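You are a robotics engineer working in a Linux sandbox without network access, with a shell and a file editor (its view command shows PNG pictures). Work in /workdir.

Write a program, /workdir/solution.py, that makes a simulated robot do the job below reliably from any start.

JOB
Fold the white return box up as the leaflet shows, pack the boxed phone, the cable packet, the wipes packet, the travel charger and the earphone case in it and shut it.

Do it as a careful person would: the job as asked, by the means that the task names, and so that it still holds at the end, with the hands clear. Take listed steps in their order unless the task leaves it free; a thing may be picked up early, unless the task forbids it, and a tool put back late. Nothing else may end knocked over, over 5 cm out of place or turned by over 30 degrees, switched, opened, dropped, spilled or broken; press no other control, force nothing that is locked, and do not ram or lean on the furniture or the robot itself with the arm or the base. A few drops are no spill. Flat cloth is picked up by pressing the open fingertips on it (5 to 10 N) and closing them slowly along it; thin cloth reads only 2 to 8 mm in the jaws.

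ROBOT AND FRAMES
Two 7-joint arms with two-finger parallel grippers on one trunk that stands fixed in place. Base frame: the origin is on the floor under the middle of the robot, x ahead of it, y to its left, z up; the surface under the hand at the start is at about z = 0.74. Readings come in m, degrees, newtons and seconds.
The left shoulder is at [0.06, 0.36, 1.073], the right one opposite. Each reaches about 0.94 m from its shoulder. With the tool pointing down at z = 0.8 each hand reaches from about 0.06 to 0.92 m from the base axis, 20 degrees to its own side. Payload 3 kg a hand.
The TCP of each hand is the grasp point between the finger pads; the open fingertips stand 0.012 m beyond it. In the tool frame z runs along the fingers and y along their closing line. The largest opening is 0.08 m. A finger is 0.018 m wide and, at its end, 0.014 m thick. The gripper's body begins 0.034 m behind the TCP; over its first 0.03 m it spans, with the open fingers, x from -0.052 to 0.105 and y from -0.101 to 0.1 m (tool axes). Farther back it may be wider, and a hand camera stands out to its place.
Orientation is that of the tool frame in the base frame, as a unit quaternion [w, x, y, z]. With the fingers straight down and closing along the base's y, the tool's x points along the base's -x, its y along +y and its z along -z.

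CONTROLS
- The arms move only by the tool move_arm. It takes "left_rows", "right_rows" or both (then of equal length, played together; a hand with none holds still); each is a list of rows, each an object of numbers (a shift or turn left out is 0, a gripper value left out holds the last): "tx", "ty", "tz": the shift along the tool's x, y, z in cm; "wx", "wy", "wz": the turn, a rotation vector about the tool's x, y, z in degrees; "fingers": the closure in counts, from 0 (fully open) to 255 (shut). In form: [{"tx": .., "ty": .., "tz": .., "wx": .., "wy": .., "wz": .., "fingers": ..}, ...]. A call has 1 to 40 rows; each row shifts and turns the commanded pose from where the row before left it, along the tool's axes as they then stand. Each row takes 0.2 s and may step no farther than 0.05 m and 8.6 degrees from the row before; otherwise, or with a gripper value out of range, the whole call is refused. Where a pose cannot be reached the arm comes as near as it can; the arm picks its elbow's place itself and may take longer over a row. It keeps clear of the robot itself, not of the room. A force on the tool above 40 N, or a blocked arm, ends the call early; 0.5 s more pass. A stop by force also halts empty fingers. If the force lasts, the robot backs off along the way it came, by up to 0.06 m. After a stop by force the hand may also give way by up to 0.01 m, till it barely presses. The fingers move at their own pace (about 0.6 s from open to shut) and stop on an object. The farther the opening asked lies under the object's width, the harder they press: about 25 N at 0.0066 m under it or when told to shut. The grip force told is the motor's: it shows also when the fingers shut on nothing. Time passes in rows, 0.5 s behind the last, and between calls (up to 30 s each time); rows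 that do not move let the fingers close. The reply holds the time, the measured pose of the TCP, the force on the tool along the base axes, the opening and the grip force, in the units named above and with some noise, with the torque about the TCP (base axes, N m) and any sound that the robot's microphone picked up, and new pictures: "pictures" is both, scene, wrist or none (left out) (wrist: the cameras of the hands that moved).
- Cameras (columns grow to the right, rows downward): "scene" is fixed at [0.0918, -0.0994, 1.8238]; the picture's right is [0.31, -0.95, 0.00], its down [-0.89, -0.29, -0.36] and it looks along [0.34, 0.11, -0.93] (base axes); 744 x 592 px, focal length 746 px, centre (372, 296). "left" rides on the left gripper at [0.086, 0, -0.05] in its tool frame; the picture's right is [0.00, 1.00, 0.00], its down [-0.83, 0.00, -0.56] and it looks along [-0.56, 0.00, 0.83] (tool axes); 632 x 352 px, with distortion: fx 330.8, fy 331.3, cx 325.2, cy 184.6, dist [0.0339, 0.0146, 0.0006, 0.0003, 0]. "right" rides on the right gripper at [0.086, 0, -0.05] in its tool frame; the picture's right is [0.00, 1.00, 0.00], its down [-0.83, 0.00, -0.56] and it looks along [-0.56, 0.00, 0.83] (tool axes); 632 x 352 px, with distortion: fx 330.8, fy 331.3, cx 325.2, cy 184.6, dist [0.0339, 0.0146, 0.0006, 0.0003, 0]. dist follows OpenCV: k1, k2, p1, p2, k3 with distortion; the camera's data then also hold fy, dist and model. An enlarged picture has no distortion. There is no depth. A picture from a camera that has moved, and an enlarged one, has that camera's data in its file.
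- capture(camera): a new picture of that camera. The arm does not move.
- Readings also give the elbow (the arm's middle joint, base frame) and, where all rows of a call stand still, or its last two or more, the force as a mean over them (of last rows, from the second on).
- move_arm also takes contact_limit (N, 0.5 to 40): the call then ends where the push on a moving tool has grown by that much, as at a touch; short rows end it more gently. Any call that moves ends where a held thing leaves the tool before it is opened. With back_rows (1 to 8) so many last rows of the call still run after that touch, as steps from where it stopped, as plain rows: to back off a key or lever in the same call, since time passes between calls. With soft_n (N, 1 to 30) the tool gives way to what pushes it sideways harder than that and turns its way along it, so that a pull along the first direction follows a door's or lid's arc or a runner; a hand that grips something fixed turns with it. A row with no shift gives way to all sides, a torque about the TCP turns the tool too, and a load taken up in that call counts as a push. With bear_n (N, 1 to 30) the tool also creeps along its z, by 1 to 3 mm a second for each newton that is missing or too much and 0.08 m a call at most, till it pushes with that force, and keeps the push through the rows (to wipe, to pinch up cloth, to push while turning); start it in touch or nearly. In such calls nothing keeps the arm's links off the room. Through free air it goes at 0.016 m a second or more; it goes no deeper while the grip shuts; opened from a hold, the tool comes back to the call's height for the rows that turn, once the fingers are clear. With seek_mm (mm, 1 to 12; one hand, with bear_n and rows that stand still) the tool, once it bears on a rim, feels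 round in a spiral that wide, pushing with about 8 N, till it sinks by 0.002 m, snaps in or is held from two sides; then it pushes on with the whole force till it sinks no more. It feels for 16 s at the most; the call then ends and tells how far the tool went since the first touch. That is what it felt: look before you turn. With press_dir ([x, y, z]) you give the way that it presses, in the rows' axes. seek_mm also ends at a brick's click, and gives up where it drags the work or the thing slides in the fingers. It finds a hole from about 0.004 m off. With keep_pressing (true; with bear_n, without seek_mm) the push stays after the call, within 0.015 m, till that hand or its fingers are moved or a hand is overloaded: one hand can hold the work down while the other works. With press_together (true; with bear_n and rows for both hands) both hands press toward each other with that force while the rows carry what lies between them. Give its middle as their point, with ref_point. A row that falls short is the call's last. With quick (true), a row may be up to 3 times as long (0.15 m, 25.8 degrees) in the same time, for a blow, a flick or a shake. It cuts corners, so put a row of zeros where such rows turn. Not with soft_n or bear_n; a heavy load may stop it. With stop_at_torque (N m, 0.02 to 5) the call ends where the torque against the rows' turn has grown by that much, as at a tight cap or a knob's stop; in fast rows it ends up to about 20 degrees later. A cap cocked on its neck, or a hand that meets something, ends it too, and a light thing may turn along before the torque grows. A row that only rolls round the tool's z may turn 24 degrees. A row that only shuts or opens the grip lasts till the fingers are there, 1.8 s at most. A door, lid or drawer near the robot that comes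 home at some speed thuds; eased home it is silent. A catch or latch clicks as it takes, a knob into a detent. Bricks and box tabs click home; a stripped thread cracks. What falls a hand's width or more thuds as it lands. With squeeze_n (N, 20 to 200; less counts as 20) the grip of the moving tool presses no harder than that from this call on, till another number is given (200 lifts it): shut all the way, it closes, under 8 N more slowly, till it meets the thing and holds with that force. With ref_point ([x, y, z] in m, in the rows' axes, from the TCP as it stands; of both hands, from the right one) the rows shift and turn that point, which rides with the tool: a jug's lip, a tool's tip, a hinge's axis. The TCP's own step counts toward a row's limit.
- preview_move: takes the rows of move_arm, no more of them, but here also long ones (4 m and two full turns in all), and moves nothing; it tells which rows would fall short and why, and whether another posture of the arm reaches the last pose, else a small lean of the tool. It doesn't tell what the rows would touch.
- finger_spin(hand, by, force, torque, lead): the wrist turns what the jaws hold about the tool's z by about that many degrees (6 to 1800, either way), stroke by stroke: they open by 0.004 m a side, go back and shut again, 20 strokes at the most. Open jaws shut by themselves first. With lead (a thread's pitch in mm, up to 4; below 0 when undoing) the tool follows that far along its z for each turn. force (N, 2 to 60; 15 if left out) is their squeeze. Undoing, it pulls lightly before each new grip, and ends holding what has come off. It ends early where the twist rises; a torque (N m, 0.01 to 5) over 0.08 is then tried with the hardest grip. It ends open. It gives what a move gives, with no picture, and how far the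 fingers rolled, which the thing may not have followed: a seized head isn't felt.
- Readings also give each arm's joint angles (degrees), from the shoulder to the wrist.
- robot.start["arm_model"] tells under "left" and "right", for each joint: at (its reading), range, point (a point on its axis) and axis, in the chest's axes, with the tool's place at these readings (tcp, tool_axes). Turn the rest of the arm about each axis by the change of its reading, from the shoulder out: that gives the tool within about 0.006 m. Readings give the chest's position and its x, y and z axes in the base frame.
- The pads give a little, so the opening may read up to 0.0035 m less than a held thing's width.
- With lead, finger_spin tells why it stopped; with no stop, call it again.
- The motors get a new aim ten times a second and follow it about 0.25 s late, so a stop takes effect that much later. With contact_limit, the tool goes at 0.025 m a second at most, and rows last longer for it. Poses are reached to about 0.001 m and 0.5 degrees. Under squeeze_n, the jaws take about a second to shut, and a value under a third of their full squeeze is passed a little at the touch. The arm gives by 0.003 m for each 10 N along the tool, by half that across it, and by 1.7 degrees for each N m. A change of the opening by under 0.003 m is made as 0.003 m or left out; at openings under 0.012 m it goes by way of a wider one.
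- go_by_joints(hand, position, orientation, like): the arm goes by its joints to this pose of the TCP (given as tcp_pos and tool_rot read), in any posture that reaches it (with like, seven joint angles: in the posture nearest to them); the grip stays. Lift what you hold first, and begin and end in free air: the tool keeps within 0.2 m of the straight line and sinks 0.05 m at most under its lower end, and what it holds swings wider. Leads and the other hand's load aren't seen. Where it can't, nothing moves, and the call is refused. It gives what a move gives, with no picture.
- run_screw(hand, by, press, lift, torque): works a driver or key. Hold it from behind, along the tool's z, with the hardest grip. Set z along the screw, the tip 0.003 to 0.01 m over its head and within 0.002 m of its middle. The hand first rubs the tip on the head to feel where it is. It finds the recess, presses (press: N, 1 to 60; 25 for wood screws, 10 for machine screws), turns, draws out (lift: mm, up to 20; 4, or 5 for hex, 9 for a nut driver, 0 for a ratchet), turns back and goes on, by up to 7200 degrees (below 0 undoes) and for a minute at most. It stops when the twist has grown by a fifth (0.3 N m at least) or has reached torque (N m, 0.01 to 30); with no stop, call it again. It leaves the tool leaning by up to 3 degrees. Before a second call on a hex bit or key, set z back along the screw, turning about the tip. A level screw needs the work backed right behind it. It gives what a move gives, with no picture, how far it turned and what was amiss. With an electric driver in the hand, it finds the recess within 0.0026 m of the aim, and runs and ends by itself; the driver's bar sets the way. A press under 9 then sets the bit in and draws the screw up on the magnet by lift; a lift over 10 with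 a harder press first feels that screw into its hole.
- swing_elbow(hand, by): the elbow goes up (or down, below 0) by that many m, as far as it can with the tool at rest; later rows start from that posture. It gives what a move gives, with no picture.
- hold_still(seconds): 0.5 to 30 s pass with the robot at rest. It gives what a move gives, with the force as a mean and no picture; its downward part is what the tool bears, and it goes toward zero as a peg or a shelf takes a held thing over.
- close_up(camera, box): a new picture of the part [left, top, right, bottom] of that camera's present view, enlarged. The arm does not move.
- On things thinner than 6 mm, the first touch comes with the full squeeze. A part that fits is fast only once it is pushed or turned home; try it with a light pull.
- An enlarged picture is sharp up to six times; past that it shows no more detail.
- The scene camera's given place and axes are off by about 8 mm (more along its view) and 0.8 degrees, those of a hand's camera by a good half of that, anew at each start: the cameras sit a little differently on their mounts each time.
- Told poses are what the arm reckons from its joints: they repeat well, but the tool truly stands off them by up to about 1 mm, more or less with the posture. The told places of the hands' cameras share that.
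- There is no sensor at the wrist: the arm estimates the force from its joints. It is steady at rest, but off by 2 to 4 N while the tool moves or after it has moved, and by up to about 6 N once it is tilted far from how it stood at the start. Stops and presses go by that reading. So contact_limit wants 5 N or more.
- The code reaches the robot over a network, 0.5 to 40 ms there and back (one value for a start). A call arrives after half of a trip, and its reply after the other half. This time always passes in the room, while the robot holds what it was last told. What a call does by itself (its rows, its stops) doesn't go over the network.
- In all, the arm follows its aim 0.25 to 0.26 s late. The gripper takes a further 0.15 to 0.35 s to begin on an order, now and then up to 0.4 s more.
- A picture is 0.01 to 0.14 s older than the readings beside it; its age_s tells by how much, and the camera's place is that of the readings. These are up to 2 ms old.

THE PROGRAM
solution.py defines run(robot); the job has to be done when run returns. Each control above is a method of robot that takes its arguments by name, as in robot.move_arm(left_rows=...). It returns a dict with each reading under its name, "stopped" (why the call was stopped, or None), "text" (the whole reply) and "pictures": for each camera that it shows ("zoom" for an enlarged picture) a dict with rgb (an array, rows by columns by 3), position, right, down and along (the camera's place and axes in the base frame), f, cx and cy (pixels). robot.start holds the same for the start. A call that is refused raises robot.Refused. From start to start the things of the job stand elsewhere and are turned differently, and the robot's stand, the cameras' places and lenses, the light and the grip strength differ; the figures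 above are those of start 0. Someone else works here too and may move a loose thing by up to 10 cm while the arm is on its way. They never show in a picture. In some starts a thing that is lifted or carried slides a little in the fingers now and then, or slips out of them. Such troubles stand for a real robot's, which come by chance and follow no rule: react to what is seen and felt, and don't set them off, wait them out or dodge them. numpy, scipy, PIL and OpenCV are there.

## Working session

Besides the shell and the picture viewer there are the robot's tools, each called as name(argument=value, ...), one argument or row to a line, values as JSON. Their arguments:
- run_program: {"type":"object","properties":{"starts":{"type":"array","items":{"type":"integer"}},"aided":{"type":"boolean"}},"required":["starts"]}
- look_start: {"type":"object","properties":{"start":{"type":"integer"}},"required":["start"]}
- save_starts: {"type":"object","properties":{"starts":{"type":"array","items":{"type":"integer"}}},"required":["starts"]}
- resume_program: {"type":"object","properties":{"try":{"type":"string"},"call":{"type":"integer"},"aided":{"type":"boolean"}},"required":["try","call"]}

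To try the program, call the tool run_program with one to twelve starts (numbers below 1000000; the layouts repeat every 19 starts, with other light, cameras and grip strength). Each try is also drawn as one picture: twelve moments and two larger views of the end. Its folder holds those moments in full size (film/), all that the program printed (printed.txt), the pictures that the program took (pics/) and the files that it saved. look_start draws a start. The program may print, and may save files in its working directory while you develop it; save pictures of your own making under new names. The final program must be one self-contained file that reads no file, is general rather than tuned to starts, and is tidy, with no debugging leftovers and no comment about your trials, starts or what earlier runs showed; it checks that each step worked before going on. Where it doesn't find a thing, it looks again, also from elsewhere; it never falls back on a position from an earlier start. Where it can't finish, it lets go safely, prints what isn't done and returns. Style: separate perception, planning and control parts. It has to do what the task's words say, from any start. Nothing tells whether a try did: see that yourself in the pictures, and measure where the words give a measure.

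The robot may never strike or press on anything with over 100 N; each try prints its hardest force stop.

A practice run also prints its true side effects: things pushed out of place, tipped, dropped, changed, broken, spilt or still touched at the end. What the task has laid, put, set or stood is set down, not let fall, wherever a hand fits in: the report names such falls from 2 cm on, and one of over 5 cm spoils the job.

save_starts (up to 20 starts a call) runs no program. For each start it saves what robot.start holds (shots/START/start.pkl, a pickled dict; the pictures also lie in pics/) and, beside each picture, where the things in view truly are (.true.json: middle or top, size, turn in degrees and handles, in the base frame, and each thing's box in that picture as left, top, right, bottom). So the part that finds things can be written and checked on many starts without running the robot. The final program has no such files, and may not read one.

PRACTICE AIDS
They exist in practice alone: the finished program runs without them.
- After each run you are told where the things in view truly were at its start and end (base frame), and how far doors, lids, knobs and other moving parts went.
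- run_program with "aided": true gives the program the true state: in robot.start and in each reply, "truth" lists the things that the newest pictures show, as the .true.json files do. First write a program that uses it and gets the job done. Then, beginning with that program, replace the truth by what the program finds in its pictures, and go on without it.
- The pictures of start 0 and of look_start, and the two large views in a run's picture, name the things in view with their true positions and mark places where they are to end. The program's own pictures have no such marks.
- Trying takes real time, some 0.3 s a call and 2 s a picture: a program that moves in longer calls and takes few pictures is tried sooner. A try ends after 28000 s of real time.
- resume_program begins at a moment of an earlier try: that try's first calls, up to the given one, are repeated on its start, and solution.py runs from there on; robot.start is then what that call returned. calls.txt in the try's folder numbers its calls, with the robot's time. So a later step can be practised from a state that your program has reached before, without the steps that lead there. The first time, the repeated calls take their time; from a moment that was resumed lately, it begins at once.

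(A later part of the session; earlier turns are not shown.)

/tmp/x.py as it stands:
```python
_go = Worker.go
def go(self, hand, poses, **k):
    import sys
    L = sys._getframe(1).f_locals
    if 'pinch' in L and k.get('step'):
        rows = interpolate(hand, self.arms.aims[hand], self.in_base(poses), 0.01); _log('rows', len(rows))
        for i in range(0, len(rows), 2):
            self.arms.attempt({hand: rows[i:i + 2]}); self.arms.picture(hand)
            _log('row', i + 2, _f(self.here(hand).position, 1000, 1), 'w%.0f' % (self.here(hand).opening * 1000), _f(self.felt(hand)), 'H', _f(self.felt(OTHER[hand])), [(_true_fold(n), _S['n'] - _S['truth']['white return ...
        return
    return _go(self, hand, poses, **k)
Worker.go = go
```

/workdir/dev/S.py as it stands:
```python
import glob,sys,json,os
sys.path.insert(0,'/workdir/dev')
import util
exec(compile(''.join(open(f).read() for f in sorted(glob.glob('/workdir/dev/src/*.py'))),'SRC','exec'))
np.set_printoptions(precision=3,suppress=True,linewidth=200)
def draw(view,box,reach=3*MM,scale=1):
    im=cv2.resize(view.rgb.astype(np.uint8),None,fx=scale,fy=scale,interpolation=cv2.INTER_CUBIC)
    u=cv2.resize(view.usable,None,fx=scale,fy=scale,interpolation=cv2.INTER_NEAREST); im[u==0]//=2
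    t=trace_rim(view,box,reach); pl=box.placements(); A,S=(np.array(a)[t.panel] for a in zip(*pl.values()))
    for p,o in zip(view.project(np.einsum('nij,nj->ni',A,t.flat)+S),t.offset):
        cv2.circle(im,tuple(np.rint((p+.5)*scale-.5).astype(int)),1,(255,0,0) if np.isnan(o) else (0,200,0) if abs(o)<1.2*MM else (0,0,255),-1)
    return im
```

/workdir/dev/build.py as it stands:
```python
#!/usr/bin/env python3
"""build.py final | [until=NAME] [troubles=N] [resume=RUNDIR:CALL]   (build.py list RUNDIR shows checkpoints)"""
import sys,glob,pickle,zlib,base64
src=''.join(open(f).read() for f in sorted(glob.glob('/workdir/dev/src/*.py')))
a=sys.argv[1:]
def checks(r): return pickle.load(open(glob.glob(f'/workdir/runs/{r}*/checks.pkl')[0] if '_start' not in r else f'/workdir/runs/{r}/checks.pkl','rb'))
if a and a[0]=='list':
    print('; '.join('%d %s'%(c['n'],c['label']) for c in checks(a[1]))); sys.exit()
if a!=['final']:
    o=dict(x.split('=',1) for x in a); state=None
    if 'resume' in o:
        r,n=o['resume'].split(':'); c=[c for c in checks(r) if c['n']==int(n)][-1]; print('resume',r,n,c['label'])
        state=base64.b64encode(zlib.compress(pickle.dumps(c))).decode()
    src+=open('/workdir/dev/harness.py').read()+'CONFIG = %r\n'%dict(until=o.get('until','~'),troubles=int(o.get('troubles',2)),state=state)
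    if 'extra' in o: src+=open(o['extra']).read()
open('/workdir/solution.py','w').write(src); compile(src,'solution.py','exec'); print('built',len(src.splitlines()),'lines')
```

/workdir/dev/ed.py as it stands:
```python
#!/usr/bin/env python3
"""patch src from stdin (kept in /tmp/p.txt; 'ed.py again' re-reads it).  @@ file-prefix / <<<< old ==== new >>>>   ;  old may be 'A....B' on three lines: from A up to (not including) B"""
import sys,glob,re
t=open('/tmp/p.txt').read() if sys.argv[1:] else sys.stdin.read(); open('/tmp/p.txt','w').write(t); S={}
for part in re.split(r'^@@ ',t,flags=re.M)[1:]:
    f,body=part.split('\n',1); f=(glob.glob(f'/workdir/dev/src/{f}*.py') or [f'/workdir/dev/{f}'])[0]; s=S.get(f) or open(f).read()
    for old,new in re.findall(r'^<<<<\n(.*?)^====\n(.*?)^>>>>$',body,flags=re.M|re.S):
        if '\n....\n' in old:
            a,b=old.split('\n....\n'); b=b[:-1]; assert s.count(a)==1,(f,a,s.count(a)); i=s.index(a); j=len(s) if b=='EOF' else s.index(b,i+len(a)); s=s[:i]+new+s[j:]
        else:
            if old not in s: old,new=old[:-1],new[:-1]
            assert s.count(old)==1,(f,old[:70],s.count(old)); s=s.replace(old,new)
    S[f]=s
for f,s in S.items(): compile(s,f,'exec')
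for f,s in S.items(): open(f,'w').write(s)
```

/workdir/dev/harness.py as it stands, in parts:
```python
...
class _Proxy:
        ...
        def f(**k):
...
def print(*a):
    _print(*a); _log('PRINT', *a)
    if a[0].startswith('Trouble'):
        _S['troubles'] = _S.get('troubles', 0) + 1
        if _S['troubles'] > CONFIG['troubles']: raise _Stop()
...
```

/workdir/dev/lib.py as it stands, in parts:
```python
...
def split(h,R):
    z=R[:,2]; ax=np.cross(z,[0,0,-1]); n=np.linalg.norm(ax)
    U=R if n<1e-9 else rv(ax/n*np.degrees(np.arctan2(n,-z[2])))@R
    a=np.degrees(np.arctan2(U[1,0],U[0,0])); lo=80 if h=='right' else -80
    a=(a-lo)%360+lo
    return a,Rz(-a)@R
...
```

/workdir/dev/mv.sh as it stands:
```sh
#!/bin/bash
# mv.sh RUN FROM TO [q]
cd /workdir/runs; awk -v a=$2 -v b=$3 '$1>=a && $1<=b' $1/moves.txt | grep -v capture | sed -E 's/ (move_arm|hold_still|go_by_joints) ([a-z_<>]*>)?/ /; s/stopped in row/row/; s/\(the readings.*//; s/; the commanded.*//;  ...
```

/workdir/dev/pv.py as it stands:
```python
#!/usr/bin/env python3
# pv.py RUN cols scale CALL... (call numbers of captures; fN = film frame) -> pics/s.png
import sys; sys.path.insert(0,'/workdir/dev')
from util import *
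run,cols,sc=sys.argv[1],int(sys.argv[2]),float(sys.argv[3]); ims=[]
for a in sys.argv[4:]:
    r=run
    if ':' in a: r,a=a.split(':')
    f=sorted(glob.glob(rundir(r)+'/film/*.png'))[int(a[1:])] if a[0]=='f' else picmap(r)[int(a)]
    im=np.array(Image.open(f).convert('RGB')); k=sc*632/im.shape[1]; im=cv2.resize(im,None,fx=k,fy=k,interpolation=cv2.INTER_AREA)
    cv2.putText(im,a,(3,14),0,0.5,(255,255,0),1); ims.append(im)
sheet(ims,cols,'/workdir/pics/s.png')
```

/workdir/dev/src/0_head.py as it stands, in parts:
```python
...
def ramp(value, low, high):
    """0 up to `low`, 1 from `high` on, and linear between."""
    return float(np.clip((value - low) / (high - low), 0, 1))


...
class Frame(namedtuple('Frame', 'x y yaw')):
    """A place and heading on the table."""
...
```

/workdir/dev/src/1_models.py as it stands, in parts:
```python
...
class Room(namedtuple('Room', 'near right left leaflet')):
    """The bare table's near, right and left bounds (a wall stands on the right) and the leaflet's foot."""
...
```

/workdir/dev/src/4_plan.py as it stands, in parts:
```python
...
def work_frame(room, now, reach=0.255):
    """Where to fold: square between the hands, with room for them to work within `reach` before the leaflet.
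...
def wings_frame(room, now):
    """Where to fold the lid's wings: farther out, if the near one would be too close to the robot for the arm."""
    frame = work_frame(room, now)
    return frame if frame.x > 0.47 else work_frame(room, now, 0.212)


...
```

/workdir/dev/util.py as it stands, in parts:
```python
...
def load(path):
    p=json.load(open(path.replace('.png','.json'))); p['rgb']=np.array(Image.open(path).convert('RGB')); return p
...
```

```bash
cd /workdir/dev; python3 ed.py <<'END'
@@ 4
<<<<
0.038 - 0.008 * ramp(angle, 20, 115) + back)
====
0.038 - 0.011 * ramp(angle, 50, 105) + back)
>>>>
END
python3 build.py resume=065_start14:211 troubles=0 until="fold the front ears" extra=/tmp/x.py
python3 - <<'E'
import pickle,numpy as np
R=pickle.load(open('/tmp/scan.pkl','rb'))
sh=lambda n:n if isinstance(n,str) else n[0]+''.join('+' if k>0 else '-' for k in n[1:])
k=0
for r in R:
    ang,p=r['ang'],r['prof']; lo,hi=r['span']; m=(ang>=lo)&(ang<=hi); sc=p[:,0]-0.3*(p[:,1]-p[:,0]); 
    t=r['true']
    near=m&(np.abs(ang-r['exp'])<=10)
    i=np.flatnonzero(near)[sc[near].argmax()]; j=np.flatnonzero(m)[sc[m].argmax()]
    it=np.abs(ang-t).argmin()
    bad=abs(r['got']-t)>5 and r['age']<2
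    if bad or abs(ang[i]-ang[j])>8 or p[i,0]<.6*p[i,1] or p[i,0]<12:
        print(r['run'],r['n'],sh(r['name']),'exp %.0f got %.0f true %.0f(%d)'%(r['exp'],r['got'],t,r['age']),'near',ang[i],p[i],'best',ang[j],p[j],'at true',p[it],'BAD'*bad)
    else: k+=1
print(k)
for kind in('side','ear','wing','flap'):
    a=np.array([r['prof'][np.abs(r['ang']-r['true']).argmin()] for r in R if kind in str(r['name']) and r['age']<2]); print(kind,len(a),np.percentile(a[:,0],[0,5,50]),np.percentile(a[:,0]/a[:,1].clip(1),[0,5,20,50]).round(2))
E
```

```text
resume 065_start14 211 folding the ear
built 2398 linesTraceback (most recent call last):
  File "<stdin>", line 13, in <module>
TypeError: can't multiply sequence by non-int of type 'numpy.bool'
```

resume_program(
  try="065_start14",
  call=211,
  aided=true,
)

```text
start 14: the program ran to its end; ended at 316 s after 58 calls; force stops 0; side effects: rb box lid is still touched; picture: runs/069_start14/film.png
truly, at the start (base frame, m): white return box middle [0.55, -0.051, 0.741], turned 170.0 degrees; boxed phone middle [0.409, 0.349, 0.748], turned 2.0 degrees; white return box inside top [0.549, -0.053, 0.743], turned 170.0 degrees; cable packet middle [0.583, 0.284, 0.75], turned -122.0 degrees; wipes packet middle [0.39, -0.413, 0.749], turned -21.0 degrees; travel charger middle [0.553, -0.462, 0.751], turned -19.0 degrees; white return box lid flap middle [0.496, -0.356, 0.741], turned to 0.0 degrees (shut 90.0, open 0.0); white return box lid middle [0.513, -0.259, 0.741], turned to 0.0 degrees (shut 90.0, open 0.0); white return box left lid wing middle [0.628, -0.283, 0.741], turned to 0.0 degrees (shut 90.0, open 0.0); white return box right lid wing middle [0.397, -0.242, 0.741], turned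 to 0.0 degrees (shut 90.0, open 0.0); white return box inner wall middle [0.579, 0.113, 0.741], turned to -0.0 degrees (shut 90.0, open 0.0); white return box wall top middle [0.574, 0.085, 0.741], turned to -0.0 degrees (shut 90.0, open 0.0); white return box front wall middle [0.569, 0.055, 0.741], turned to -0.0 degrees (shut 90.0, open 0.0); white return box back wall middle [0.531, -0.158, 0.741], turned to -0.0 degrees (shut 90.0, open 0.0); white return box left front ear middle [0.695, 0.032, 0.741], turned to -0.0 degrees (shut 90.0, open 0.0); white return box left back ear middle [0.657, -0.18, 0.741], turned to 0.0 degrees (shut 90.0, open 0.0)
truly, at the end (base frame, m): white return box middle [0.482, 0.033, 0.742], turned 179.0 degrees; boxed phone middle [0.409, 0.349, 0.748], turned 2.0 degrees; white return box inside top [0.482, 0.031, 0.743], turned 179.0 degrees; cable packet middle [0.664, 0.266, 0.75], turned -121.0 degrees; wipes packet middle [0.39, -0.413, 0.749], turned -21.0 degrees; white return box lid middle [0.478, -0.178, 0.741], turned to 0.1 degrees (shut 90.0, open 0.0); white return box back wall middle [0.48, -0.075, 0.741], turned to -0.1 degrees (shut 90.0, open 0.0); white return box left back ear middle [0.59, -0.076, 0.767], turned to -10.6 degrees (shut 90.0, open 0.0); white return box right back ear middle [0.367, -0.07, 0.767], turned to -19.4 degrees (shut 90.0, open 0.0); white return box left lid wing middle [0.595, -0.184, 0.742], turned to 0.2 degrees (shut 90.0, open 0.0); white return box right lid wing middle [0.36, -0.179, 0.742], turned to 0.3 degrees (shut 90.0, open 0.0); white return box lid flap middle [0.476, -0.277, 0.741], turned to 0.0 degrees (shut 90.0, open 0.0); white return box left front ear middle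 [0.559, 0.109, 0.771], turned to 90.6 degrees (shut 90.0, open 0.0); white return box right front ear middle [0.41, 0.112, 0.771], turned to 92.2 degrees (shut 90.0, open 0.0); white return box wall top middle [0.486, 0.171, 0.742], turned to 0.3 degrees (shut 90.0, open 0.0); white return box front wall middle [0.485, 0.141, 0.742], turned to -0.0 degrees (shut 90.0, open 0.0)
truly, parts that move: white return box lid flap turns from 90 (shut) to 0 (open) degrees: 0 at the start, 0 to 0 on the way, 0 at the end; white return box lid turns from 90 (shut) to 0 (open) degrees: 0 at the start, 0 to 0.1 on the way, 0.1 at the end; white return box left lid wing turns from 90 (shut) to 0 (open) degrees: 0 at the start, 0 to 0.2 on the way, 0.2 at the end; white return box right lid wing turns from 90 (shut) to 0 (open) degrees: 0 at the start, 0 to 0.3 on the way, 0.3 at the end; white return box inner wall turns from 90 (shut) to 0 (open) degrees: -0 at the start, -0 to -0 on the way, 0 at the end; white return box wall top turns from 90 (shut) to 0 (open) degrees: -0 at the start, -0 to 0.3 on the way, 0.3 at the end; white return box front wall turns from 90 (shut) to 0 (open) degrees: -0 at the start, -0.1 to -0 on the way, -0 at the end; white return box back wall turns from 90 (shut) to 0 (open) degrees: -0 at the start, -0.1 to -0 on the way, -0.1 at the end
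```

```bash
cd /workdir/dev; cat > t_scan2.py <<'E'
import pickle,numpy as np
R=pickle.load(open('/tmp/scan.pkl','rb'))
sh=lambda n:n if isinstance(n,str) else n[0]+''.join('+' if k>0 else '-' for k in n[1:])
k=0
for r in R:
    ang,p=r['ang'],r['prof']; lo,hi=r['span']; m=(ang>=lo)&(ang<=hi); sc=p[:,0]-0.3*(p[:,1]-p[:,0]); 
    t=r['true']
    near=m&(np.abs(ang-r['exp'])<=10)
    i=np.flatnonzero(near)[sc[near].argmax()]; j=np.flatnonzero(m)[sc[m].argmax()]
    it=np.abs(ang-t).argmin()
    bad=bool(abs(r['got']-t)>5 and r['age']<2)
    if bad or abs(ang[i]-ang[j])>8 or p[i,0]<.6*p[i,1] or p[i,0]<12:
        print(r['run'],r['n'],sh(r['name']),'exp %.0f got %.0f true %.0f(%d)'%(r['exp'],r['got'],t,r['age']),'near',ang[i],p[i],'best',ang[j],p[j],'at true',p[it],'BAD'*bad)
    else: k+=1
print(k)
for kind in('side','ear','wing','flap'):
    a=np.array([r['prof'][np.abs(r['ang']-r['true']).argmin()] for r in R if kind in str(r['name']) and r['age']<2]); print(kind,len(a),np.percentile(a[:,0],[0,5,50]),np.percentile(a[:,0]/a[:,1].clip(1),[0,5,20,50]).round(2))
E
python3 t_scan2.py
```

```text
054_start0 140 side- exp 20 got 0 true 0(3) near 10.0 [17 60] best -2.0 [73 76] at true [60 64] 
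054_start0 190 side+ exp 88 got 72 true 73(4) near 78.0 [12 39] best 70.0 [38 40] at true [37 40] 
054_start0 222 ear+- exp 90 got 45 true 46(0) near 80.0 [ 8 34] best 30.0 [ 8 13] at true [ 0 14] 
054_start1 115 side+ exp 20 got 0 true 0(3) near 10.0 [12 55] best 0.0 [56 60] at true [56 60] 
054_start1 133 side+ exp 20 got 15 true 16(0) near 16.0 [19 33] best 16.0 [19 33] at true [19 33] 
054_start18 103 side+ exp 20 got -0 true 0(3) near 10.0 [17 61] best 2.0 [63 64] at true [63 65] 
054_start18 125 side+ exp 20 got 1 true 1(3) near 10.0 [21 62] best 2.0 [64 64] at true [64 64] 
054_start18 147 side+ exp 20 got 1 true 1(3) near 10.0 [20 61] best -2.0 [64 65] at true [63 65] 
054_start18 178 side- exp 20 got 0 true 0(3) near 10.0 [17 61] best -2.0 [75 76] at true [62 65] 
054_start18 215 side- exp 88 got 85 true 85(2) near 90.0 [14 34] best 90.0 [14 34] at true [12 33] 
054_start3 121 side+ exp 20 got -1 true 0(3) near 10.0 [ 8 60] best -2.0 [70 75] at true [62 64] 
054_start3 146 side- exp 20 got -0 true 0(0) near 10.0 [ 5 35] best -2.0 [36 37] at true [36 37] 
054_start3 175 side- exp 88 got 86 true 86(2) near 88.0 [19 33] best 88.0 [19 33] at true [18 33] 
054_start3 199 ear+- exp 90 got 49 true 46(0) near 88.0 [ 8 37] best 32.0 [11 13] at true [ 4 13] 
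054_start5 108 side+ exp 88 got 85 true 86(2) near 86.0 [19 34] best 86.0 [19 34] at true [19 34] 
054_start6 101 side+ exp 20 got 0 true 0(3) near 10.0 [13 58] best -2.0 [69 74] at true [59 62] 
054_start6 186 side- exp 88 got 85 true 86(2) near 86.0 [19 35] best 86.0 [19 35] at true [19 35] 
054_start7 114 side+ exp 20 got 0 true 0(3) near 10.0 [17 61] best 2.0 [62 64] at true [62 65] 
054_start7 136 side+ exp 20 got 0 true 0(3) near 10.0 [17 60] best -2.0 [62 65] at true [61 64] 
054_start7 153 side+ exp 20 got 0 true 0(0) near 10.0 [ 6 37] best -2.0 [37 39] at true [37 39] 
054_start7 191 side- exp 88 got 85 true 86(2) near 86.0 [19 34] best 86.0 [19 34] at true [19 34] 
065_start0 424 wing+ exp 20 got 13 true 0(0) near 14.0 [7 8] best -10.0 [9 9] at true [8 9] BAD
065_start0 441 wing+ exp 85 got -1 true 0(0) near 94.0 [ 2 32] best 4.0 [18 34] at true [34 34] 
065_start0 449 wing+ exp 85 got -1 true 0(0) near 92.0 [ 2 32] best -6.0 [34 34] at true [34 34] 
065_start0 457 wing+ exp 85 got -1 true 0(0) near 92.0 [ 2 32] best -6.0 [34 34] at true [34 34] 
065_start0 465 wing+ exp 85 got -1 true 0(0) near 92.0 [ 2 32] best -4.0 [34 34] at true [34 34] 
065_start0 473 wing+ exp 85 got -1 true 0(0) near 92.0 [ 2 32] best -6.0 [34 34] at true [34 34] 
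065_start1 116 side+ exp 20 got 1 true 1(3) near 10.0 [15 56] best 2.0 [57 62] at true [56 63] 
065_start1 135 side+ exp 20 got 1 true 1(3) near 10.0 [13 56] best 2.0 [55 58] at true [55 59] 
065_start1 183 side- exp 88 got 9 true 9(4) near 80.0 [ 2 37] best 8.0 [54 56] at true [53 56] 
065_start10 107 side+ exp 20 got -0 true 0(0) near 10.0 [ 7 36] best -2.0 [37 38] at true [36 38] 
065_start10 122 side+ exp 20 got 0 true 0(3) near 10.0 [12 59] best -2.0 [61 63] at true [61 63] 
065_start10 139 side+ exp 20 got 0 true 1(0) near 10.0 [ 7 36] best -2.0 [37 38] at true [35 38] 
065_start10 153 side+ exp 20 got 2 true 2(3) near 10.0 [19 59] best 2.0 [59 62] at true [59 62] 
065_start11 139 side- exp 88 got 85 true 86(2) near 88.0 [16 39] best 88.0 [16 39] at true [15 38] 
065_start12 127 side+ exp 20 got -0 true 0(3) near 10.0 [11 58] best 0.0 [57 63] at true [57 63] 
065_start12 150 side+ exp 20 got 0 true 0(3) near 10.0 [14 57] best 0.0 [57 63] at true [57 63] 
065_start14 127 side+ exp 20 got 1 true 0(3) near 10.0 [21 60] best -2.0 [70 76] at true [61 63] 
065_start14 154 side+ exp 20 got 1 true 1(3) near 10.0 [23 60] best -2.0 [71 75] at true [60 63] 
065_start14 224 ear+- exp 90 got 91 true 46(0) near 80.0 [ 8 21] best 76.0 [ 8 21] at true [0 0] BAD
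065_start15 163 ear+- exp 90 got 41 true 46(0) near 84.0 [ 7 36] best 26.0 [ 6 10] at true [ 0 13] 
065_start16 152 side+ exp 20 got 1 true 1(3) near 10.0 [21 54] best 2.0 [56 56] at true [56 56] 
065_start16 174 side+ exp 20 got 1 true 1(3) near 10.0 [17 54] best -2.0 [57 58] at true [56 58] 
065_start16 219 side- exp 88 got 85 true 86(2) near 86.0 [17 31] best 86.0 [17 31] at true [17 31] 
065_start18 103 side+ exp 20 got 1 true 1(3) near 10.0 [20 61] best -2.0 [63 65] at true [63 65] 
065_start18 149 side- exp 88 got 86 true 86(2) near 88.0 [20 34] best 88.0 [20 34] at true [19 34] 
065_start18 405 wing- exp 85 got 11 true 10(0) near 92.0 [ 3 32] best 6.0 [34 34] at true [34 34] 
065_start18 413 wing- exp 85 got 12 true 11(0) near 92.0 [ 3 32] best 6.0 [34 34] at true [34 34] 
065_start18 421 wing- exp 85 got 12 true 12(0) near 94.0 [ 4 32] best 6.0 [34 34] at true [34 34] 
065_start4 180 ear+- exp 90 got 49 true 46(0) near 94.0 [ 7 56] best 26.0 [10 14] at true [ 0 18] 
065_start4 394 wing+ exp 20 got 0 true 1(0) near 10.0 [13 34] best -4.0 [34 34] at true [34 34] 
065_start4 402 wing+ exp 20 got 0 true 2(0) near 10.0 [11 34] best -4.0 [34 34] at true [34 34] 
065_start4 410 wing+ exp 20 got 1 true 2(0) near 12.0 [13 34] best -4.0 [34 34] at true [34 34] 
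065_start4 418 wing+ exp 20 got 1 true 2(0) near 10.0 [16 34] best -4.0 [34 34] at true [34 34] 
065_start4 426 wing+ exp 20 got 1 true 2(0) near 10.0 [14 34] best -4.0 [34 34] at true [34 34] 
065_start8 105 side+ exp 20 got -1 true 0(3) near 10.0 [12 60] best 0.0 [60 63] at true [60 63] 
065_start8 126 side+ exp 20 got -0 true 0(3) near 12.0 [11 57] best -2.0 [62 65] at true [61 65] 
248
side 54 [19. 22. 32.] [0.58 0.67 0.93 0.97]
ear 67 [ 0.   1.2 21. ] [0.   0.09 0.91 1.  ]
wing 71 [ 8.  29.5 34. ] [0.76 0.94 0.97 1.  ]
flap 33 [ 0.  0. 48.] [0.   0.   0.   0.98]
```

```bash
cd /workdir; cat runs/069_start14/log.txt | cut -c1-150; cat dev/lifts.py; python3 dev/lifts.py 065 | cut -c1-220 | head -70
```

```text
211 t255 == fold the front ears in
214 t259 rows 18
216 t260 row 2 [133.8 -135.5 29.6] w20 [0 1 -1] H [3 1 24] [(89.7, 0), (-3.6, 0)]
218 t261 row 4 [118.8 -134.7 29.0] w32 [-0 -0 -0] H [3 1 24] [(94.2, 0), (16.7, 0)]
220 t262 row 6 [108.4 -125.6 27.4] w49 [0 -1 1] H [3 1 24] [(92.7, 0), (41.8, 0)]
222 t263 row 8 [101.9 -112.2 27.8] w54 [-1 -1 0] H [3 1 24] [(92.2, 0), (61.1, 0)]
224 t264 row 10 [100.1 -102.1 28.4] w54 [-1 -0 1] H [3 1 24] [(91.8, 0), (74.8, 0)]
226 t266 row 12 [100.0 -87.8 31.7] w54 [1 -1 -0] H [3 1 24] [(91.1, 0), (93.5, 0)]
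228 t266 row 14 [104.7 -76.6 32.9] w54 [-1 -2 0] H [3 1 24] [(87.8, 0), (117.8, 0)]
230 t267 row 16 [99.1 -62.7 32.5] w54 [-1 -0 -0] H [3 1 24] [(86.6, 0), (131.5, 0)]
232 t268 row 18 [92.5 -48.2 32.7] w54 [-0 1 -0] H [3 1 25] [(86.2, 0), (138.3, 0)]
240 t287 look fold_ears moved 0 err[-0.2 0.3] 0.1 ear-- -15/-11 ear-+ -15/-11 ear++ -15/-19 *ear+- 92/92 cpu 0
243 t292 rows 18
245 t292 row 2 [-134.3 -138.4 30.4] w20 [-2 1 1] H [2 1 24] [(86.4, 0), (-1.9, 0)]
247 t294 row 4 [-118.9 -136.3 29.2] w33 [-3 0 -1] H [2 1 24] [(90.4, 0), (19.3, 0)]
249 t295 row 6 [-108.7 -125.8 27.8] w49 [-2 1 1] H [2 1 24] [(92.8, 0), (41.8, 0)]
251 t297 row 8 [-102.3 -111.7 27.7] w54 [-0 2 1] H [2 1 24] [(90.9, 0), (61.6, 0)]
253 t298 row 10 [-99.8 -102.0 28.3] w54 [0 0 -0] H [2 0 24] [(91.2, 0), (73.9, 0)]
255 t298 row 12 [-100.2 -88.2 31.7] w54 [0 -0 -1] H [2 1 24] [(90.2, 0), (91.2, 0)]
257 t299 row 14 [-103.6 -77.2 33.1] w54 [2 -0 -1] H [2 0 24] [(87.4, 0), (112.7, 0)]
259 t300 row 16 [-97.9 -62.6 32.7] w54 [1 -1 -0] H [2 0 24] [(86.5, 0), (128.8, 0)]
261 t301 row 18 [-92.2 -48.3 32.8] w54 [-0 0 -1] H [2 1 24] [(85.1, 0), (136.8, 0)]
269 t316 look fold_ears moved 0 err[0.1 0.5] 0.0 *ear-- 91/91 ear-+ -15/-11 ear++ -15/-19 cpu 0
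269 t316 end cpu 1 side+ 85 side- 84 front -0 top 0 inner 0 back -0 lid 0 flap 0 wing+ 0 wing- 0 ear++ -19 ear+- 92 ear-+ -11 ear-- 91
#!/usr/bin/env python3
"""lifts.py RUN [pattern]: one line for each lift"""
import sys,glob,re
for d in sorted(glob.glob('/workdir/runs/%s*'%sys.argv[1])):
    L=[l for l in open(d+'/moves.txt') if 'capture' not in l]; log=open(d+'/log.txt').read().split('\n'); cur=[]; out=[]
    for l in L+['0 x x x']:
        w=l.split()
        if w[3].endswith('>lift'): cur.append(l); continue
        if not cur: continue
        step=cur[0].split()[3].split('>')[0]; n=int(cur[-1].split()[0]); s=''
        for c in cur[1:]:
            m=re.search(r'[lr] \[(\S+) (\S+) (\S+)\] F\[(\S+) (\S+) (\S+)\]',c); H=re.search(r'H\[(\S+) (\S+) (\S+)\]',c)
            a=0 if 'sides' in step or 'rims' in step else 1
            if 'stopped' in c: s+=' STOP%s%s'%(re.search(r'row (\d+)',c)[1],'H' if re.search(r'\((\w)\w+ hand',c)[1]!=m[0][0] else 'W')
            elif c is not cur[-1]: s+=' %s:%s,%s'%(m[1+a].lstrip('-'),m[4+a].lstrip('-'),m[6]); Hl=H and H[0]
        res=[x for x in log if x and x.split()[0].isdigit() and n<int(x.split()[0])<n+12 and '*' in x][:1]
        res=re.findall(r'\*(?:side|wing|inner|flap)\S* \S+',res[0]) if res else ''
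        line='%s %d %s%s%s %s %s'%(d.split('start')[1],n,step[5:9],'-+'[cur[0].split('| ')[-1][3]!='-' if 0 else re.search(r'[lr] \[(-?)',cur[0])[1]!='-'],s,Hl,' '.join(res))
        if len(sys.argv)<3 or re.search(sys.argv[2],line): print(line)
        cur=[]
0 121 side+ 121.7:1,5 115.8:10,11 115.5:18,12 H[2 2 23] *side+ 20/20
0 132 side- 122.2:1,5 113.9:3,4 113.3:9,2 112.1:13,2 H[3 1 24] *side- 18/19
0 209 _fro+ 160.6:0,5 153.4:8,6 153.1:16,7 H[4 3 27] *inner 15/14
0 345 _lid+ 300.1:1,6 293.0:8,6 292.7:16,6 H[4 -4 28] *flap 20/19
0 415 lid_+ 110.1:4,14 STOP4W H[5 -4 27] *wing+ 13/0
1 108 side+ 122.6:1,6 114.6:8,11 114.4:15,13 STOP5H H[0 1 25] *side+ 1/1
1 127 side+ STOP4W H[0 1 25] *side+ 1/1
1 149 side+ 122.5:1,5 115.4:9,11 114.5:15,11 H[-1 -0 22] *side+ 18/17
1 158 side- 122.3:2,3 114.7:7,0 114.2:12,-2 H[-1 1 21] *side- 10/9
1 250 _fro+ 160.2:0,4 152.8:7,7 152.6:13,6 H[1 -1 23] *inner 16/12
1 361 _lid- 300.7:1,5 292.2:4,4 291.9:10,5 291.7:17,6 H[4 -3 23] *flap 20/20
1 413 lid_+ 110.2:1,5 102.0:4,6 101.8:12,8 H[4 -1 25] *wing+ 17/18
1 430 lid_- 110.2:0,4 102.5:7,2 102.2:13,-0 H[1 0 25] *wing- 14/15
10 104 side+ 120.9:0,4 113.8:9,7 113.7:12,6 H[4 4 25] *side+ -0/0
10 114 side+ 121.8:1,5 113.6:3,6 113.5:11,8 113.3:17,10 STOP4H H[0 3 24] *side+ 0/0
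10 136 side+ 121.2:1,6 114.6:8,8 113.7:12,8 H[2 2 23] *side+ 0/1
10 145 side+ 121.2:0,7 113.9:7,8 113.6:14,10 STOP7H H[-1 1 22] *side+ 2/2
10 168 side+ 121.8:1,7 113.9:9,9 113.8:11,7 113.5:18,9 H[2 3 24] *side+ 20/21
10 177 side- 122.9:3,4 115.4:8,-0 115.0:13,-0 H[0 3 23] *side- 19/19
10 254 _fro- 160.1:2,4 151.9:5,2 151.8:7,2 151.7:12,3 H[-0 0 22] *inner 17/11
10 389 _lid+ 300.4:0,4 292.0:5,3 291.8:10,4 291.6:15,5 H[4 -7 25] *flap 20/19
10 440 lid_+ 109.6:1,4 102.1:7,8 101.9:15,9 H[5 -3 24] *wing+ 16/16
10 457 lid_- 110.4:2,2 102.5:3,2 102.1:12,-0 H[2 -0 24] *wing- 18/17
11 107 side+ 122.1:0,4 115.3:10,7 115.1:15,9 H[2 -2 22] *side+ 18/17
11 116 side- 122.0:1,4 114.0:3,3 113.5:11,1 H[0 -1 22] *side- 19/18
11 191 _fro- 160.1:1,5 153.7:8,8 153.5:13,7 H[3 -1 20] *inner 16/11
11 347 _lid+ 300.0:2,6 292.7:5,5 292.3:10,4 H[5 -4 23] *flap 18/18
11 399 lid_+ 109.9:1,4 103.0:8,5 101.1:11,9 100.8:19,10 H[6 -2 25] *wing+ 17/18
11 416 lid_- 110.4:0,2 102.2:3,2 101.7:13,-1 H[2 0 24] *wing- 19/19
12 118 side+ 122.2:1,7 STOP4W H[3 4 27] *side+ -0/0
12 141 side+ 122.3:0,7 115.5:9,8 STOP1W H[3 3 25] *side+ 0/0
12 165 side+ 122.5:1,6 114.1:5,7 113.6:11,8 H[5 5 28] *side+ 17/18
12 173 side- 121.9:1,5 116.0:11,0 H[4 4 28] *side- 10/10
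12 249 _fro+ 159.8:1,5 152.1:6,4 151.4:7,4 151.1:14,4 H[4 3 23] *inner 16/13
12 367 _lid+ 299.7:2,5 292.9:9,6 292.7:15,6 H[2 -4 26] *flap 19/18
12 420 lid_+ 110.0:1,7 102.7:7,10 102.5:15,11 H[3 -3 24] *wing+ 17/18
12 437 lid_- 109.8:2,5 102.8:6,2 102.5:12,-0 H[1 -1 23] *wing- 18/19
13 98 side+ 122.4:1,7 114.4:5,8 114.2:12,9 H[3 1 26] *side+ 17/18
13 107 side- 121.8:1,5 115.1:10,1 115.0:13,1 H[0 1 26] *side- 19/20
13 183 _fro+ 160.8:1,5 152.1:5,6 151.9:12,7 151.7:16,8 H[2 2 24] *inner 19/13
13 295 _lid+ 300.1:1,6 292.2:6,6 292.1:9,7 292.0:11,7 H[3 -5 28] *flap 20/19
13 348 lid_+ 110.3:1,4 102.2:5,8 102.1:13,9 H[2 -3 28] *wing+ 17/18
13 365 lid_- 110.0:2,6 102.9:5,5 101.5:10,5 H[0 -1 27] *wing- 15/14
14 117 side+ 122.4:0,11 115.3:8,8 113.8:11,9 113.6:17,10 STOP3H H[2 3 22] *side+ 1/0
14 144 side+ 122.3:2,8 116.1:9,9 114.0:13,9 113.8:18,10 STOP4H H[1 2 24] *side+ 1/1
14 170 side+ 122.6:0,5 115.4:8,7 114.4:13,8 H[-0 4 24] *side+ 20/21
14 179 side- 121.8:2,4 115.2:7,1 114.7:13,-0 H[2 2 25] *side- 17/17
14 263 _fro- 160.1:3,3 153.0:6,4 152.9:9,5 H[1 -0 23] *inner 19/14
15 106 side+ 122.0:1,2 114.3:5,8 114.0:11,10 H[-1 2 29] *side+ 21/21
15 116 side- 122.7:3,4 115.7:10,2 115.2:19,-1 H[-1 3 29] *side- 10/10
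15 214 _fro- 160.3:1,4 152.8:5,5 152.4:12,6 H[3 6 28] *inner 14/13
15 323 _lid+ 300.7:1,7 292.8:6,8 292.0:11,6 291.7:19,7 H[1 -5 27] *flap 15/16
15 376 lid_+ 109.9:1,4 102.4:8,8 102.0:16,11 H[3 -3 24] *wing+ 18/20
15 394 lid_- 110.6:0,5 102.2:4,5 101.1:9,3 100.6:14,1 H[2 -2 24] *wing- 10/10
16 144 side+ 121.4:1,8 114.2:7,9 113.9:13,11 STOP4H H[5 1 26] *side+ 1/1
16 166 side+ 121.2:2,6 113.9:8,8 113.8:14,10 STOP4H H[2 3 26] *side+ 1/1
16 188 side+ 122.0:0,7 114.0:6,9 113.9:13,11 H[4 3 25] *side+ 20/19
16 196 side- 122.7:4,4 115.1:9,2 H[1 3 25] *side- 10/10
16 271 _fro+ 160.4:1,6 152.8:7,6 152.6:14,8 H[3 2 24] *inner 17/13
16 382 _lid+ 300.3:2,5 292.4:7,9 292.4:9,10 292.2:14,10 H[7 -3 27] *flap 19/18
16 435 lid_+ 110.1:2,5 102.1:6,7 101.8:12,10 101.6:20,12 H[3 -2 24] *wing+ 16/17
16 453 lid_- 110.3:1,3 102.1:3,3 101.4:8,2 100.2:15,0 H[2 -1 23] *wing- 19/19
18 95 side+ 121.4:0,4 114.8:9,7 114.6:16,9 STOP4H H[4 2 24] *side+ 1/1
18 117 side+ 121.4:0,6 114.9:9,8 114.7:15,10 H[4 4 24] *side+ 21/20
18 126 side- 121.4:5,6 114.3:5,5 114.1:7,4 H[0 2 23] *side- 10/10
18 201 _fro- 160.3:1,4 153.4:7,7 153.2:11,6 H[5 3 25] *inner 16/12
18 316 _lid+ 300.1:0,2 293.5:5,5 292.7:10,4 292.5:16,4 H[6 -4 24] *flap 18/18
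18 367 lid_+ 110.3:1,3 102.6:5,5 102.1:14,8 H[4 -2 22] *wing+ 9/10
18 376 lid_+ 110.0:0,3 102.2:7,5 102.0:13,8 H[-2 2 21] *wing+ 21/24
18 394 lid_- 110.2:0,2 101.5:3,2 100.6:11,-0 99.9:15,-2 H[-0 1 22] *wing- 10/10
```

```bash
cd /workdir/dev; python3 - <<'E'
from S import *
import pickle,glob
seen={}
for d in sorted(glob.glob('/workdir/runs/0[56]*'))[::-1]:
    s=int(d.split('start')[1])
    try: c=pickle.load(open(d+'/checks.pkl','rb'))
    except Exception: continue
    c=[x for x in c if x['room'] and x['box']]
    if c and s%19 not in seen: seen[s%19]=c[0]
for s in sorted(seen):
    c=seen[s]; room=Room(*c['room'][:3],Frame(*c['room'][3])); now=Frame(*c['box'][0])
    w=work_frame(room,now); v=wings_frame(room,now); u=work_frame(room,now,0.212)
    print(s,'near %.3f leaf %.3f %.2f %.0f'%(room.near,*room.leaflet),'work %.3f (%.3f) wings %.3f (%.3f) r212 %.3f (%.3f)'%(w.x,w.x-room.near,v.x,v.x-room.near,u.x,u.x-room.near))
E
sed -n '/^class Room/,$p' src/1_models.py; grep -h "room\|wing+" ../runs/065_start4/log.txt | cut -c1-200 | head; ./mv.sh 065_start4 386 394; cat fake.py | head -60
```

```text
0 near 0.286 leaf 0.662 0.05 0 work 0.420 (0.134) wings 0.466 (0.180) r212 0.466 (0.180)
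1 near 0.374 leaf 0.786 -0.11 -10 work 0.548 (0.174) wings 0.548 (0.174) r212 0.560 (0.186)
2 near 0.382 leaf 0.838 0.03 7 work 0.568 (0.186) wings 0.568 (0.186) r212 0.568 (0.186)
3 near 0.390 leaf 0.862 0.01 2 work 0.576 (0.186) wings 0.576 (0.186) r212 0.576 (0.186)
4 near 0.338 leaf 0.750 0.05 -6 work 0.472 (0.134) wings 0.472 (0.134) r212 0.530 (0.192)
5 near 0.434 leaf 0.918 -0.06 1 work 0.608 (0.174) wings 0.608 (0.174) r212 0.608 (0.174)
6 near 0.378 leaf 0.822 -0.05 -8 work 0.564 (0.186) wings 0.564 (0.186) r212 0.564 (0.186)
7 near 0.382 leaf 0.834 -0.01 -5 work 0.568 (0.186) wings 0.568 (0.186) r212 0.568 (0.186)
8 near 0.290 leaf 0.778 -0.07 -1 work 0.530 (0.240) wings 0.530 (0.240) r212 0.530 (0.240)
9 near 0.282 leaf 0.758 -0.15 3 work 0.510 (0.228) wings 0.510 (0.228) r212 0.531 (0.249)
10 near 0.390 leaf 0.862 0.01 1 work 0.576 (0.186) wings 0.576 (0.186) r212 0.576 (0.186)
11 near 0.438 leaf 0.882 -0.18 -3 work 0.609 (0.171) wings 0.609 (0.171) r212 0.609 (0.171)
12 near 0.282 leaf 0.746 -0.14 -8 work 0.513 (0.231) wings 0.513 (0.231) r212 0.531 (0.249)
13 near 0.330 leaf 0.758 -0.03 -7 work 0.510 (0.180) wings 0.510 (0.180) r212 0.531 (0.201)
14 near 0.274 leaf 0.718 -0.05 -5 work 0.475 (0.201) wings 0.475 (0.201) r212 0.517 (0.243)
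15 near 0.338 leaf 0.742 0.02 -8 work 0.472 (0.134) wings 0.472 (0.134) r212 0.530 (0.192)
16 near 0.386 leaf 0.838 -0.03 -8 work 0.572 (0.186) wings 0.572 (0.186) r212 0.572 (0.186)
17 near 0.382 leaf 0.770 -0.15 -5 work 0.516 (0.134) wings 0.516 (0.134) r212 0.568 (0.186)
18 near 0.430 leaf 0.890 -0.13 0 work 0.607 (0.177) wings 0.607 (0.177) r212 0.607 (0.177)
class Room(namedtuple('Room', 'near right left leaflet')):
    """The bare table's near, right and left bounds (a wall stands on the right) and the leaflet's foot."""

    def inset(self, points):
        """How far points lie within the bare table."""
        return np.min([points[..., 0] - self.near, points[..., 1] - self.right, self.left - points[..., 1]], 0)

    def bears(self, place):
        """Whether a thing may lie there."""
        return self.inset(place) > -0.02 and self.leaflet_gap(place) > 0

    def leaflet_gap(self, points):
        """About how far points lie from the leaflet, which stands like a tent."""
        x, y, z = np.moveaxis(self.leaflet.from_base(points), -1, 0)
        slope = (np.abs(x - LEAFLET_DEPTH) - LEAFLET_DEPTH) * LEAFLET_HEIGHT + z * LEAFLET_DEPTH
        gaps = np.array([slope / np.hypot(LEAFLET_HEIGHT, LEAFLET_DEPTH), np.abs(y) - LEAFLET_WIDTH / 2])
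        beside = np.where(gaps.min(0) > 0, np.hypot(*gaps), gaps.max(0))
        return np.maximum(beside, z - LEAFLET_HEIGHT)
7 t7 room [0.338 -0.634 0.474] [0.750 0.054 -6.000] box [0.526 -0.011 188.629]
394 t574 look lift moved 1 err[-0.6 0.1] -0.6 *wing+ 0/1 cpu 0
402 t587 look lift moved 0 err[-0.6 -0.2] -0.5 *wing+ 0/2 cpu 0
410 t601 look lift moved 0 err[0.4 -0.1] -0.4 *wing+ 1/2 cpu 0
418 t614 look lift moved 0 err[0.7 -0.1] -0.4 *wing+ 1/2 cpu 0
426 t628 look lift moved 0 err[0.5 -0.1] -0.3 *wing+ 1/2 cpu 0
434 t640 end cpu 41 side+ 89 side- 90 front 90 top 88 inner 91 back 26 lid 9 flap 23 wing+ 1 wing- 1 ear++ 90 ear+- 90 ear-+ 89 ear-- 90
386 t561.1 swing H[5 -2 27] T[-0.4 -0.2 0.3] | r [67.0 257.4 162.2] F[-1 1 -0] w79.6
387 t562.6 swing H[5 -2 26] T[-0.4 -0.2 0.3] | r [110.0 226.1 117.5] F[-2 1 2] w79.6
388 t563.8 lift H[5 -2 27] T[-0.4 -0.2 0.3] | r [109.8 226.0 34.1] F[0 -0 0] w79.6
389 t565.1 lift H[5 -2 27] T[-0.4 -0.2 0.3] | r [109.9 225.9 13.4] F[-1 -0 3] w79.8
390 t566.5 lift H[4 -2 26] T[-0.4 -0.2 0.3] | r [105.5 226.1 13.2] F[17 -1 12] w80.0
391 t571.2 lift H[4 -2 25] T[-0.3 -0.2 0.3] | r [109.7 225.9 64.0] F[1 1 -1] w79.6
392 t572.4 rise H[4 -1 24] T[-0.3 -0.2 0.3] | r [109.6 225.8 117.5] F[0 1 -2] w79.6
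393 t573.9 swing H[5 -2 26] T[-0.3 -0.1 0.3] | r [-0.0 289.9 179.7] F[3 -1 0] w79.6
#!/usr/bin/env python3
"""kinematic dry run of src/*: fake.py START..."""
import sys,pickle,traceback,time
from S import *
import S as G
def caller(name):
    f=sys._getframe()
    while f:
        if f.f_code.co_name==name: return f.f_locals
        f=f.f_back
def where():
    return '>'.join(f'{f.name}' for f in traceback.extract_stack() if f.filename=='SRC' and f.name not in('go','run','move','attempt','call','<lambda>','insist','fold_until'))
def room_of(st):
    f=f'/workdir/shots/room_{st%19}.pkl'
    if os.path.exists(f): r=pickle.load(open(f,'rb')); return Room(*r[:3],Frame(*r[3]))
    V=[View(util.load(f'/workdir/shots/{st}/pics/000_{c}.png'),c,None if c=='scene' else .08) for c in('scene','left','right')]
    for v in V: v.balance(table_colour([v]))
    if st==1: return Room(.33,-.68,.454,Frame(.8,-.05,0))
    r=real_find_room(V[:1]); g=ground_grid(r.near+.03,r.near+.55,-.95,0,.004); px=V[0].project(g)
    b=cv2.morphologyEx((V[0].at(V[0].brown*V[0].usable,px)).astype(np.uint8),cv2.MORPH_OPEN,np.ones((5,5),np.uint8))
    n,l,stt,_=cv2.connectedComponentsWithStats(b); b=(b>0)&(stt[l,4]>300); ys=g[0,:,1]
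    return r._replace(right=r.left-1.108)
real_find_room=find_room; RP=Planner.posture_for; RT=Planner.trip
class Fake:
    class Refused(Exception): pass
    def __init__(s,st):
        S0=pickle.load(open(f'/workdir/shots/{st}/start.pkl','rb')); s.T=util.truth(st); s.room=room_of(st); s.st=st
        s.P={h:Posture(h,S0[h+'_joint angles']) for h in HANDS}
        s.cmd={h:Pose(vec(*S0[h+'_tcp_pos']),np.diag([-1.,1,-1]),.08) for h in HANDS}; s.t=0; s.n=0; s.pics=0; s.start=s.reply(); s.said=set(); s.job=None
    def reply(s):
        r={'t':s.t,'stopped':None,'text':'','pictures':{h:None for h in HANDS}}
        for h in HANDS:
            p=s.cmd[h]; pos=p.position.copy(); pos[2]+=max(0,TABLE_Z-p.tip_corners()[:,2].min())
            r.update({h+'_tcp_pos':pos,h+'_tool_rot':np.roll(Rotation.from_matrix(p.axes).as_quat(),1),h+'_ft_force':[0,0,0],h+'_gripper_width':p.opening,h+'_joint angles':s.P[h].joints})
        return r
    def check(s,bad,hands):
        def note(k,v,lim):
            if v<lim: bad[k]=min(bad.get(k,9),round(float(v),3))
        B={h:s.P[h].balls() for h in HANDS}
        g=np.linalg.norm(B['left'][:,None]-B['right'],axis=2)-BALL_RADII[:,None]-BALL_RADII; both=np.outer(BALL_LINKS==6,BALL_LINKS==6)
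        note('hands',g[both].min(),.008); note('arms',g[~both].min(),.02)
        for h in hands:
            note(h+' play',s.P[h].play(),4); note(h+' wall',(B[h][:,1]-BALL_RADII).min()-s.room.right,.002); note(h+' leaflet',(s.room.leaflet_gap(B[h])-BALL_RADII).min(),0)
            note(h+' table',(B[h][:,2]-BALL_RADII).min()-TABLE_Z,.004)
            j=s.job
            if s.pts is not None and 'tuck' not in s.w: note(h+' arm-box',(np.linalg.norm(s.pts[::3,None]-B[h][BALL_LINKS<6],axis=2)-BALL_RADII[BALL_LINKS<6]).min(),.008)
            if j and j.things:
                me=(caller('move_thing') or {}).get('name')
                for n,f in j.things.items():
                    if n!=me: note(h+' '+n,s.cmd[h].gap(THINGS[n].points(f)+UP*j.floor_under(f)),.002)
                w=s.w
                if 'travel' in w or 'move_thing' in w: 
                    g=s.cmd[h].gap(s.pts)
                    if g<-.001 and 'rise' not in w: p=min(s.pts,key=lambda p:s.cmd[h].gap(p[None])); bad[h+' box']=(round(g*1000,1),(j.box.frame.from_base(p)*1000).round(),((p-s.cmd[h].position)@s.cmd[h].axes*1000).round())
    def move_arm(s,left_rows=None,right_rows=None,**k):
        s.w=where(); s.pts=s.job.box.points() if s.job.box else None; s.n+=1; bad={}; rows={h:v for h,v in(('left',left_rows),('right',right_rows)) if v}
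        assert len(set(map(len,rows.values())))==1 and all(len(v)<=40 for v in rows.values())
        for i in range(max(map(len,rows.values()))):
            dt=.2
            for h,v in rows.items():
```

```bash
cd /workdir/dev; python3 pv.py 065_start4 2 1 394 385 >/dev/null; for n in 398 406 414 422; do ./mv.sh 065_start4 $((n-1)) $((n+1)) | cut -c1-120; done; grep -h "lid_rims>lift" ../runs/0[56]*_start1[57]/moves.txt | grep -v capture | cut -c1-150 | sed 's/q\[[^]]*\]//' | head -12; python3 - <<'E'
import pickle
c=pickle.load(open('/workdir/runs/065_start4/checks.pkl','rb'))
print([(x['n'],round(x['box'][0][0],4)) for x in c if x['box']][-12:])
E
```

```text
397 t578.7 lift H[4 -2 26] T[-0.3 -0.2 0.2] | r [109.8 225.9 13.3] F[1 -1 3] w79.6
398 t580.0 lift H[3 -1 25] T[-0.3 -0.2 0.2] | r [106.8 226.0 13.0] F[20 1 13] w80.0
399 t584.8 lift H[4 -2 26] T[-0.4 -0.3 0.2] | r [109.2 226.2 65.1] F[0 -0 -2] w79.6
405 t592.3 lift H[4 -1 26] T[-0.4 -0.2 0.2] | r [110.1 225.6 13.3] F[1 -1 4] w79.6
406 t593.6 lift H[3 -0 25] T[-0.4 -0.3 0.2] | r [107.1 226.0 13.2] F[21 -3 14] w80.0
407 t598.4 lift H[2 -1 24] T[-0.3 -0.3 0.2] | r [109.4 226.4 64.7] F[-0 -1 -1] w79.6
413 t605.8 lift H[3 -1 25] T[-0.3 -0.3 0.1] | r [110.1 226.0 13.2] F[0 1 3] w79.6
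414 t607.1 lift H[2 -0 24] T[-0.3 -0.3 0.1] | r [107.4 226.1 13.1] F[21 -2 15] w80.0
415 t611.9 lift H[2 -1 24] T[-0.2 -0.2 0.2] | r [109.3 226.4 64.6] F[-0 -1 0] w79.6
421 t619.3 lift H[3 -1 25] T[-0.2 -0.2 0.1] | r [110.1 225.7 13.0] F[1 -0 5] w79.4
422 t620.7 lift H[2 -1 24] T[-0.2 -0.2 0.1] | r [107.1 226.1 12.8] F[23 -1 13] w80.0
423 t625.4 lift H[2 -1 25] T[-0.2 -0.2 0.1] | r [109.5 225.9 64.8] F[-0 -0 -1] w79.6
328 t464.9 move_arm fold_lid_rims>lift>hold>inspect>release>watch>visit>travel>rise l [-1.6 -80.2 109.0] F[0 1 -0] w79.4   
329 t466.4 go_by_joints fold_lid_rims>lift>hold>inspect>release>watch>visit>travel>swing l [0.3 -89.3 156.3] F[-1 0 1] w79.4 
330 t467.9 go_by_joints fold_lid_rims>lift>hold>inspect>release>watch>visit>travel>swing l [0.1 -130.3 195.5] F[-0 2 -0] w79.4 q[-10 4 33 136 -3 40 -6
333 t471.3 go_by_joints fold_lid_rims>lift>hold>approach>travel>swing l [-0.2 162.6 191.0] F[0 1 1] w79.4   
335 t473.6 move_arm fold_lid_rims>lift>hold>press l [-0.5 150.3 98.9] F[-0 0 -2] w79.4   
336 t477.3 move_arm fold_lid_rims>lift>hold>press l [-0.6 162.2 23.5] F[-1 2 1] w79.4   
337 t478.0 move_arm fold_lid_rims>lift>hold>press l [-0.3 162.2 19.4] F[-1 2 2] w79.4   
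338 t478.9 move_arm fold_lid_rims>lift>hold>press l [-0.5 162.3 18.1] F[2 2 13] w79.6   
339 t480.0 move_arm fold_lid_rims>lift>hold>press l [-0.5 162.3 17.8] F[4 -1 27] w79.6   
341 t482.0 go_by_joints fold_lid_rims>lift>approach>travel>swing r [69.0 254.7 154.7] F[0 0 -0] w80.0   
342 t483.6 go_by_joints fold_lid_rims>lift>approach>travel>swing r [110.3 225.9 115.4] F[-1 0 -0] w80.0   
343 t484.8 move_arm fold_lid_rims>lift r [110.0 226.3 33.4] F[-0 1 0] w80.0   
[(282, np.float64(0.4734)), (282, np.float64(0.4734)), (307, np.float64(0.474)), (319, np.float64(0.4739)), (319, np.float64(0.4739)), (344, np.float64(0.4742)), (370, np.float64(0.4741)), (370, np.float64(0.4741)), (394, np.float64(0.4754)), (402, np.float64(0.4754)), (410, np.float64(0.4753)), (418, np.float64(0.475))]
```

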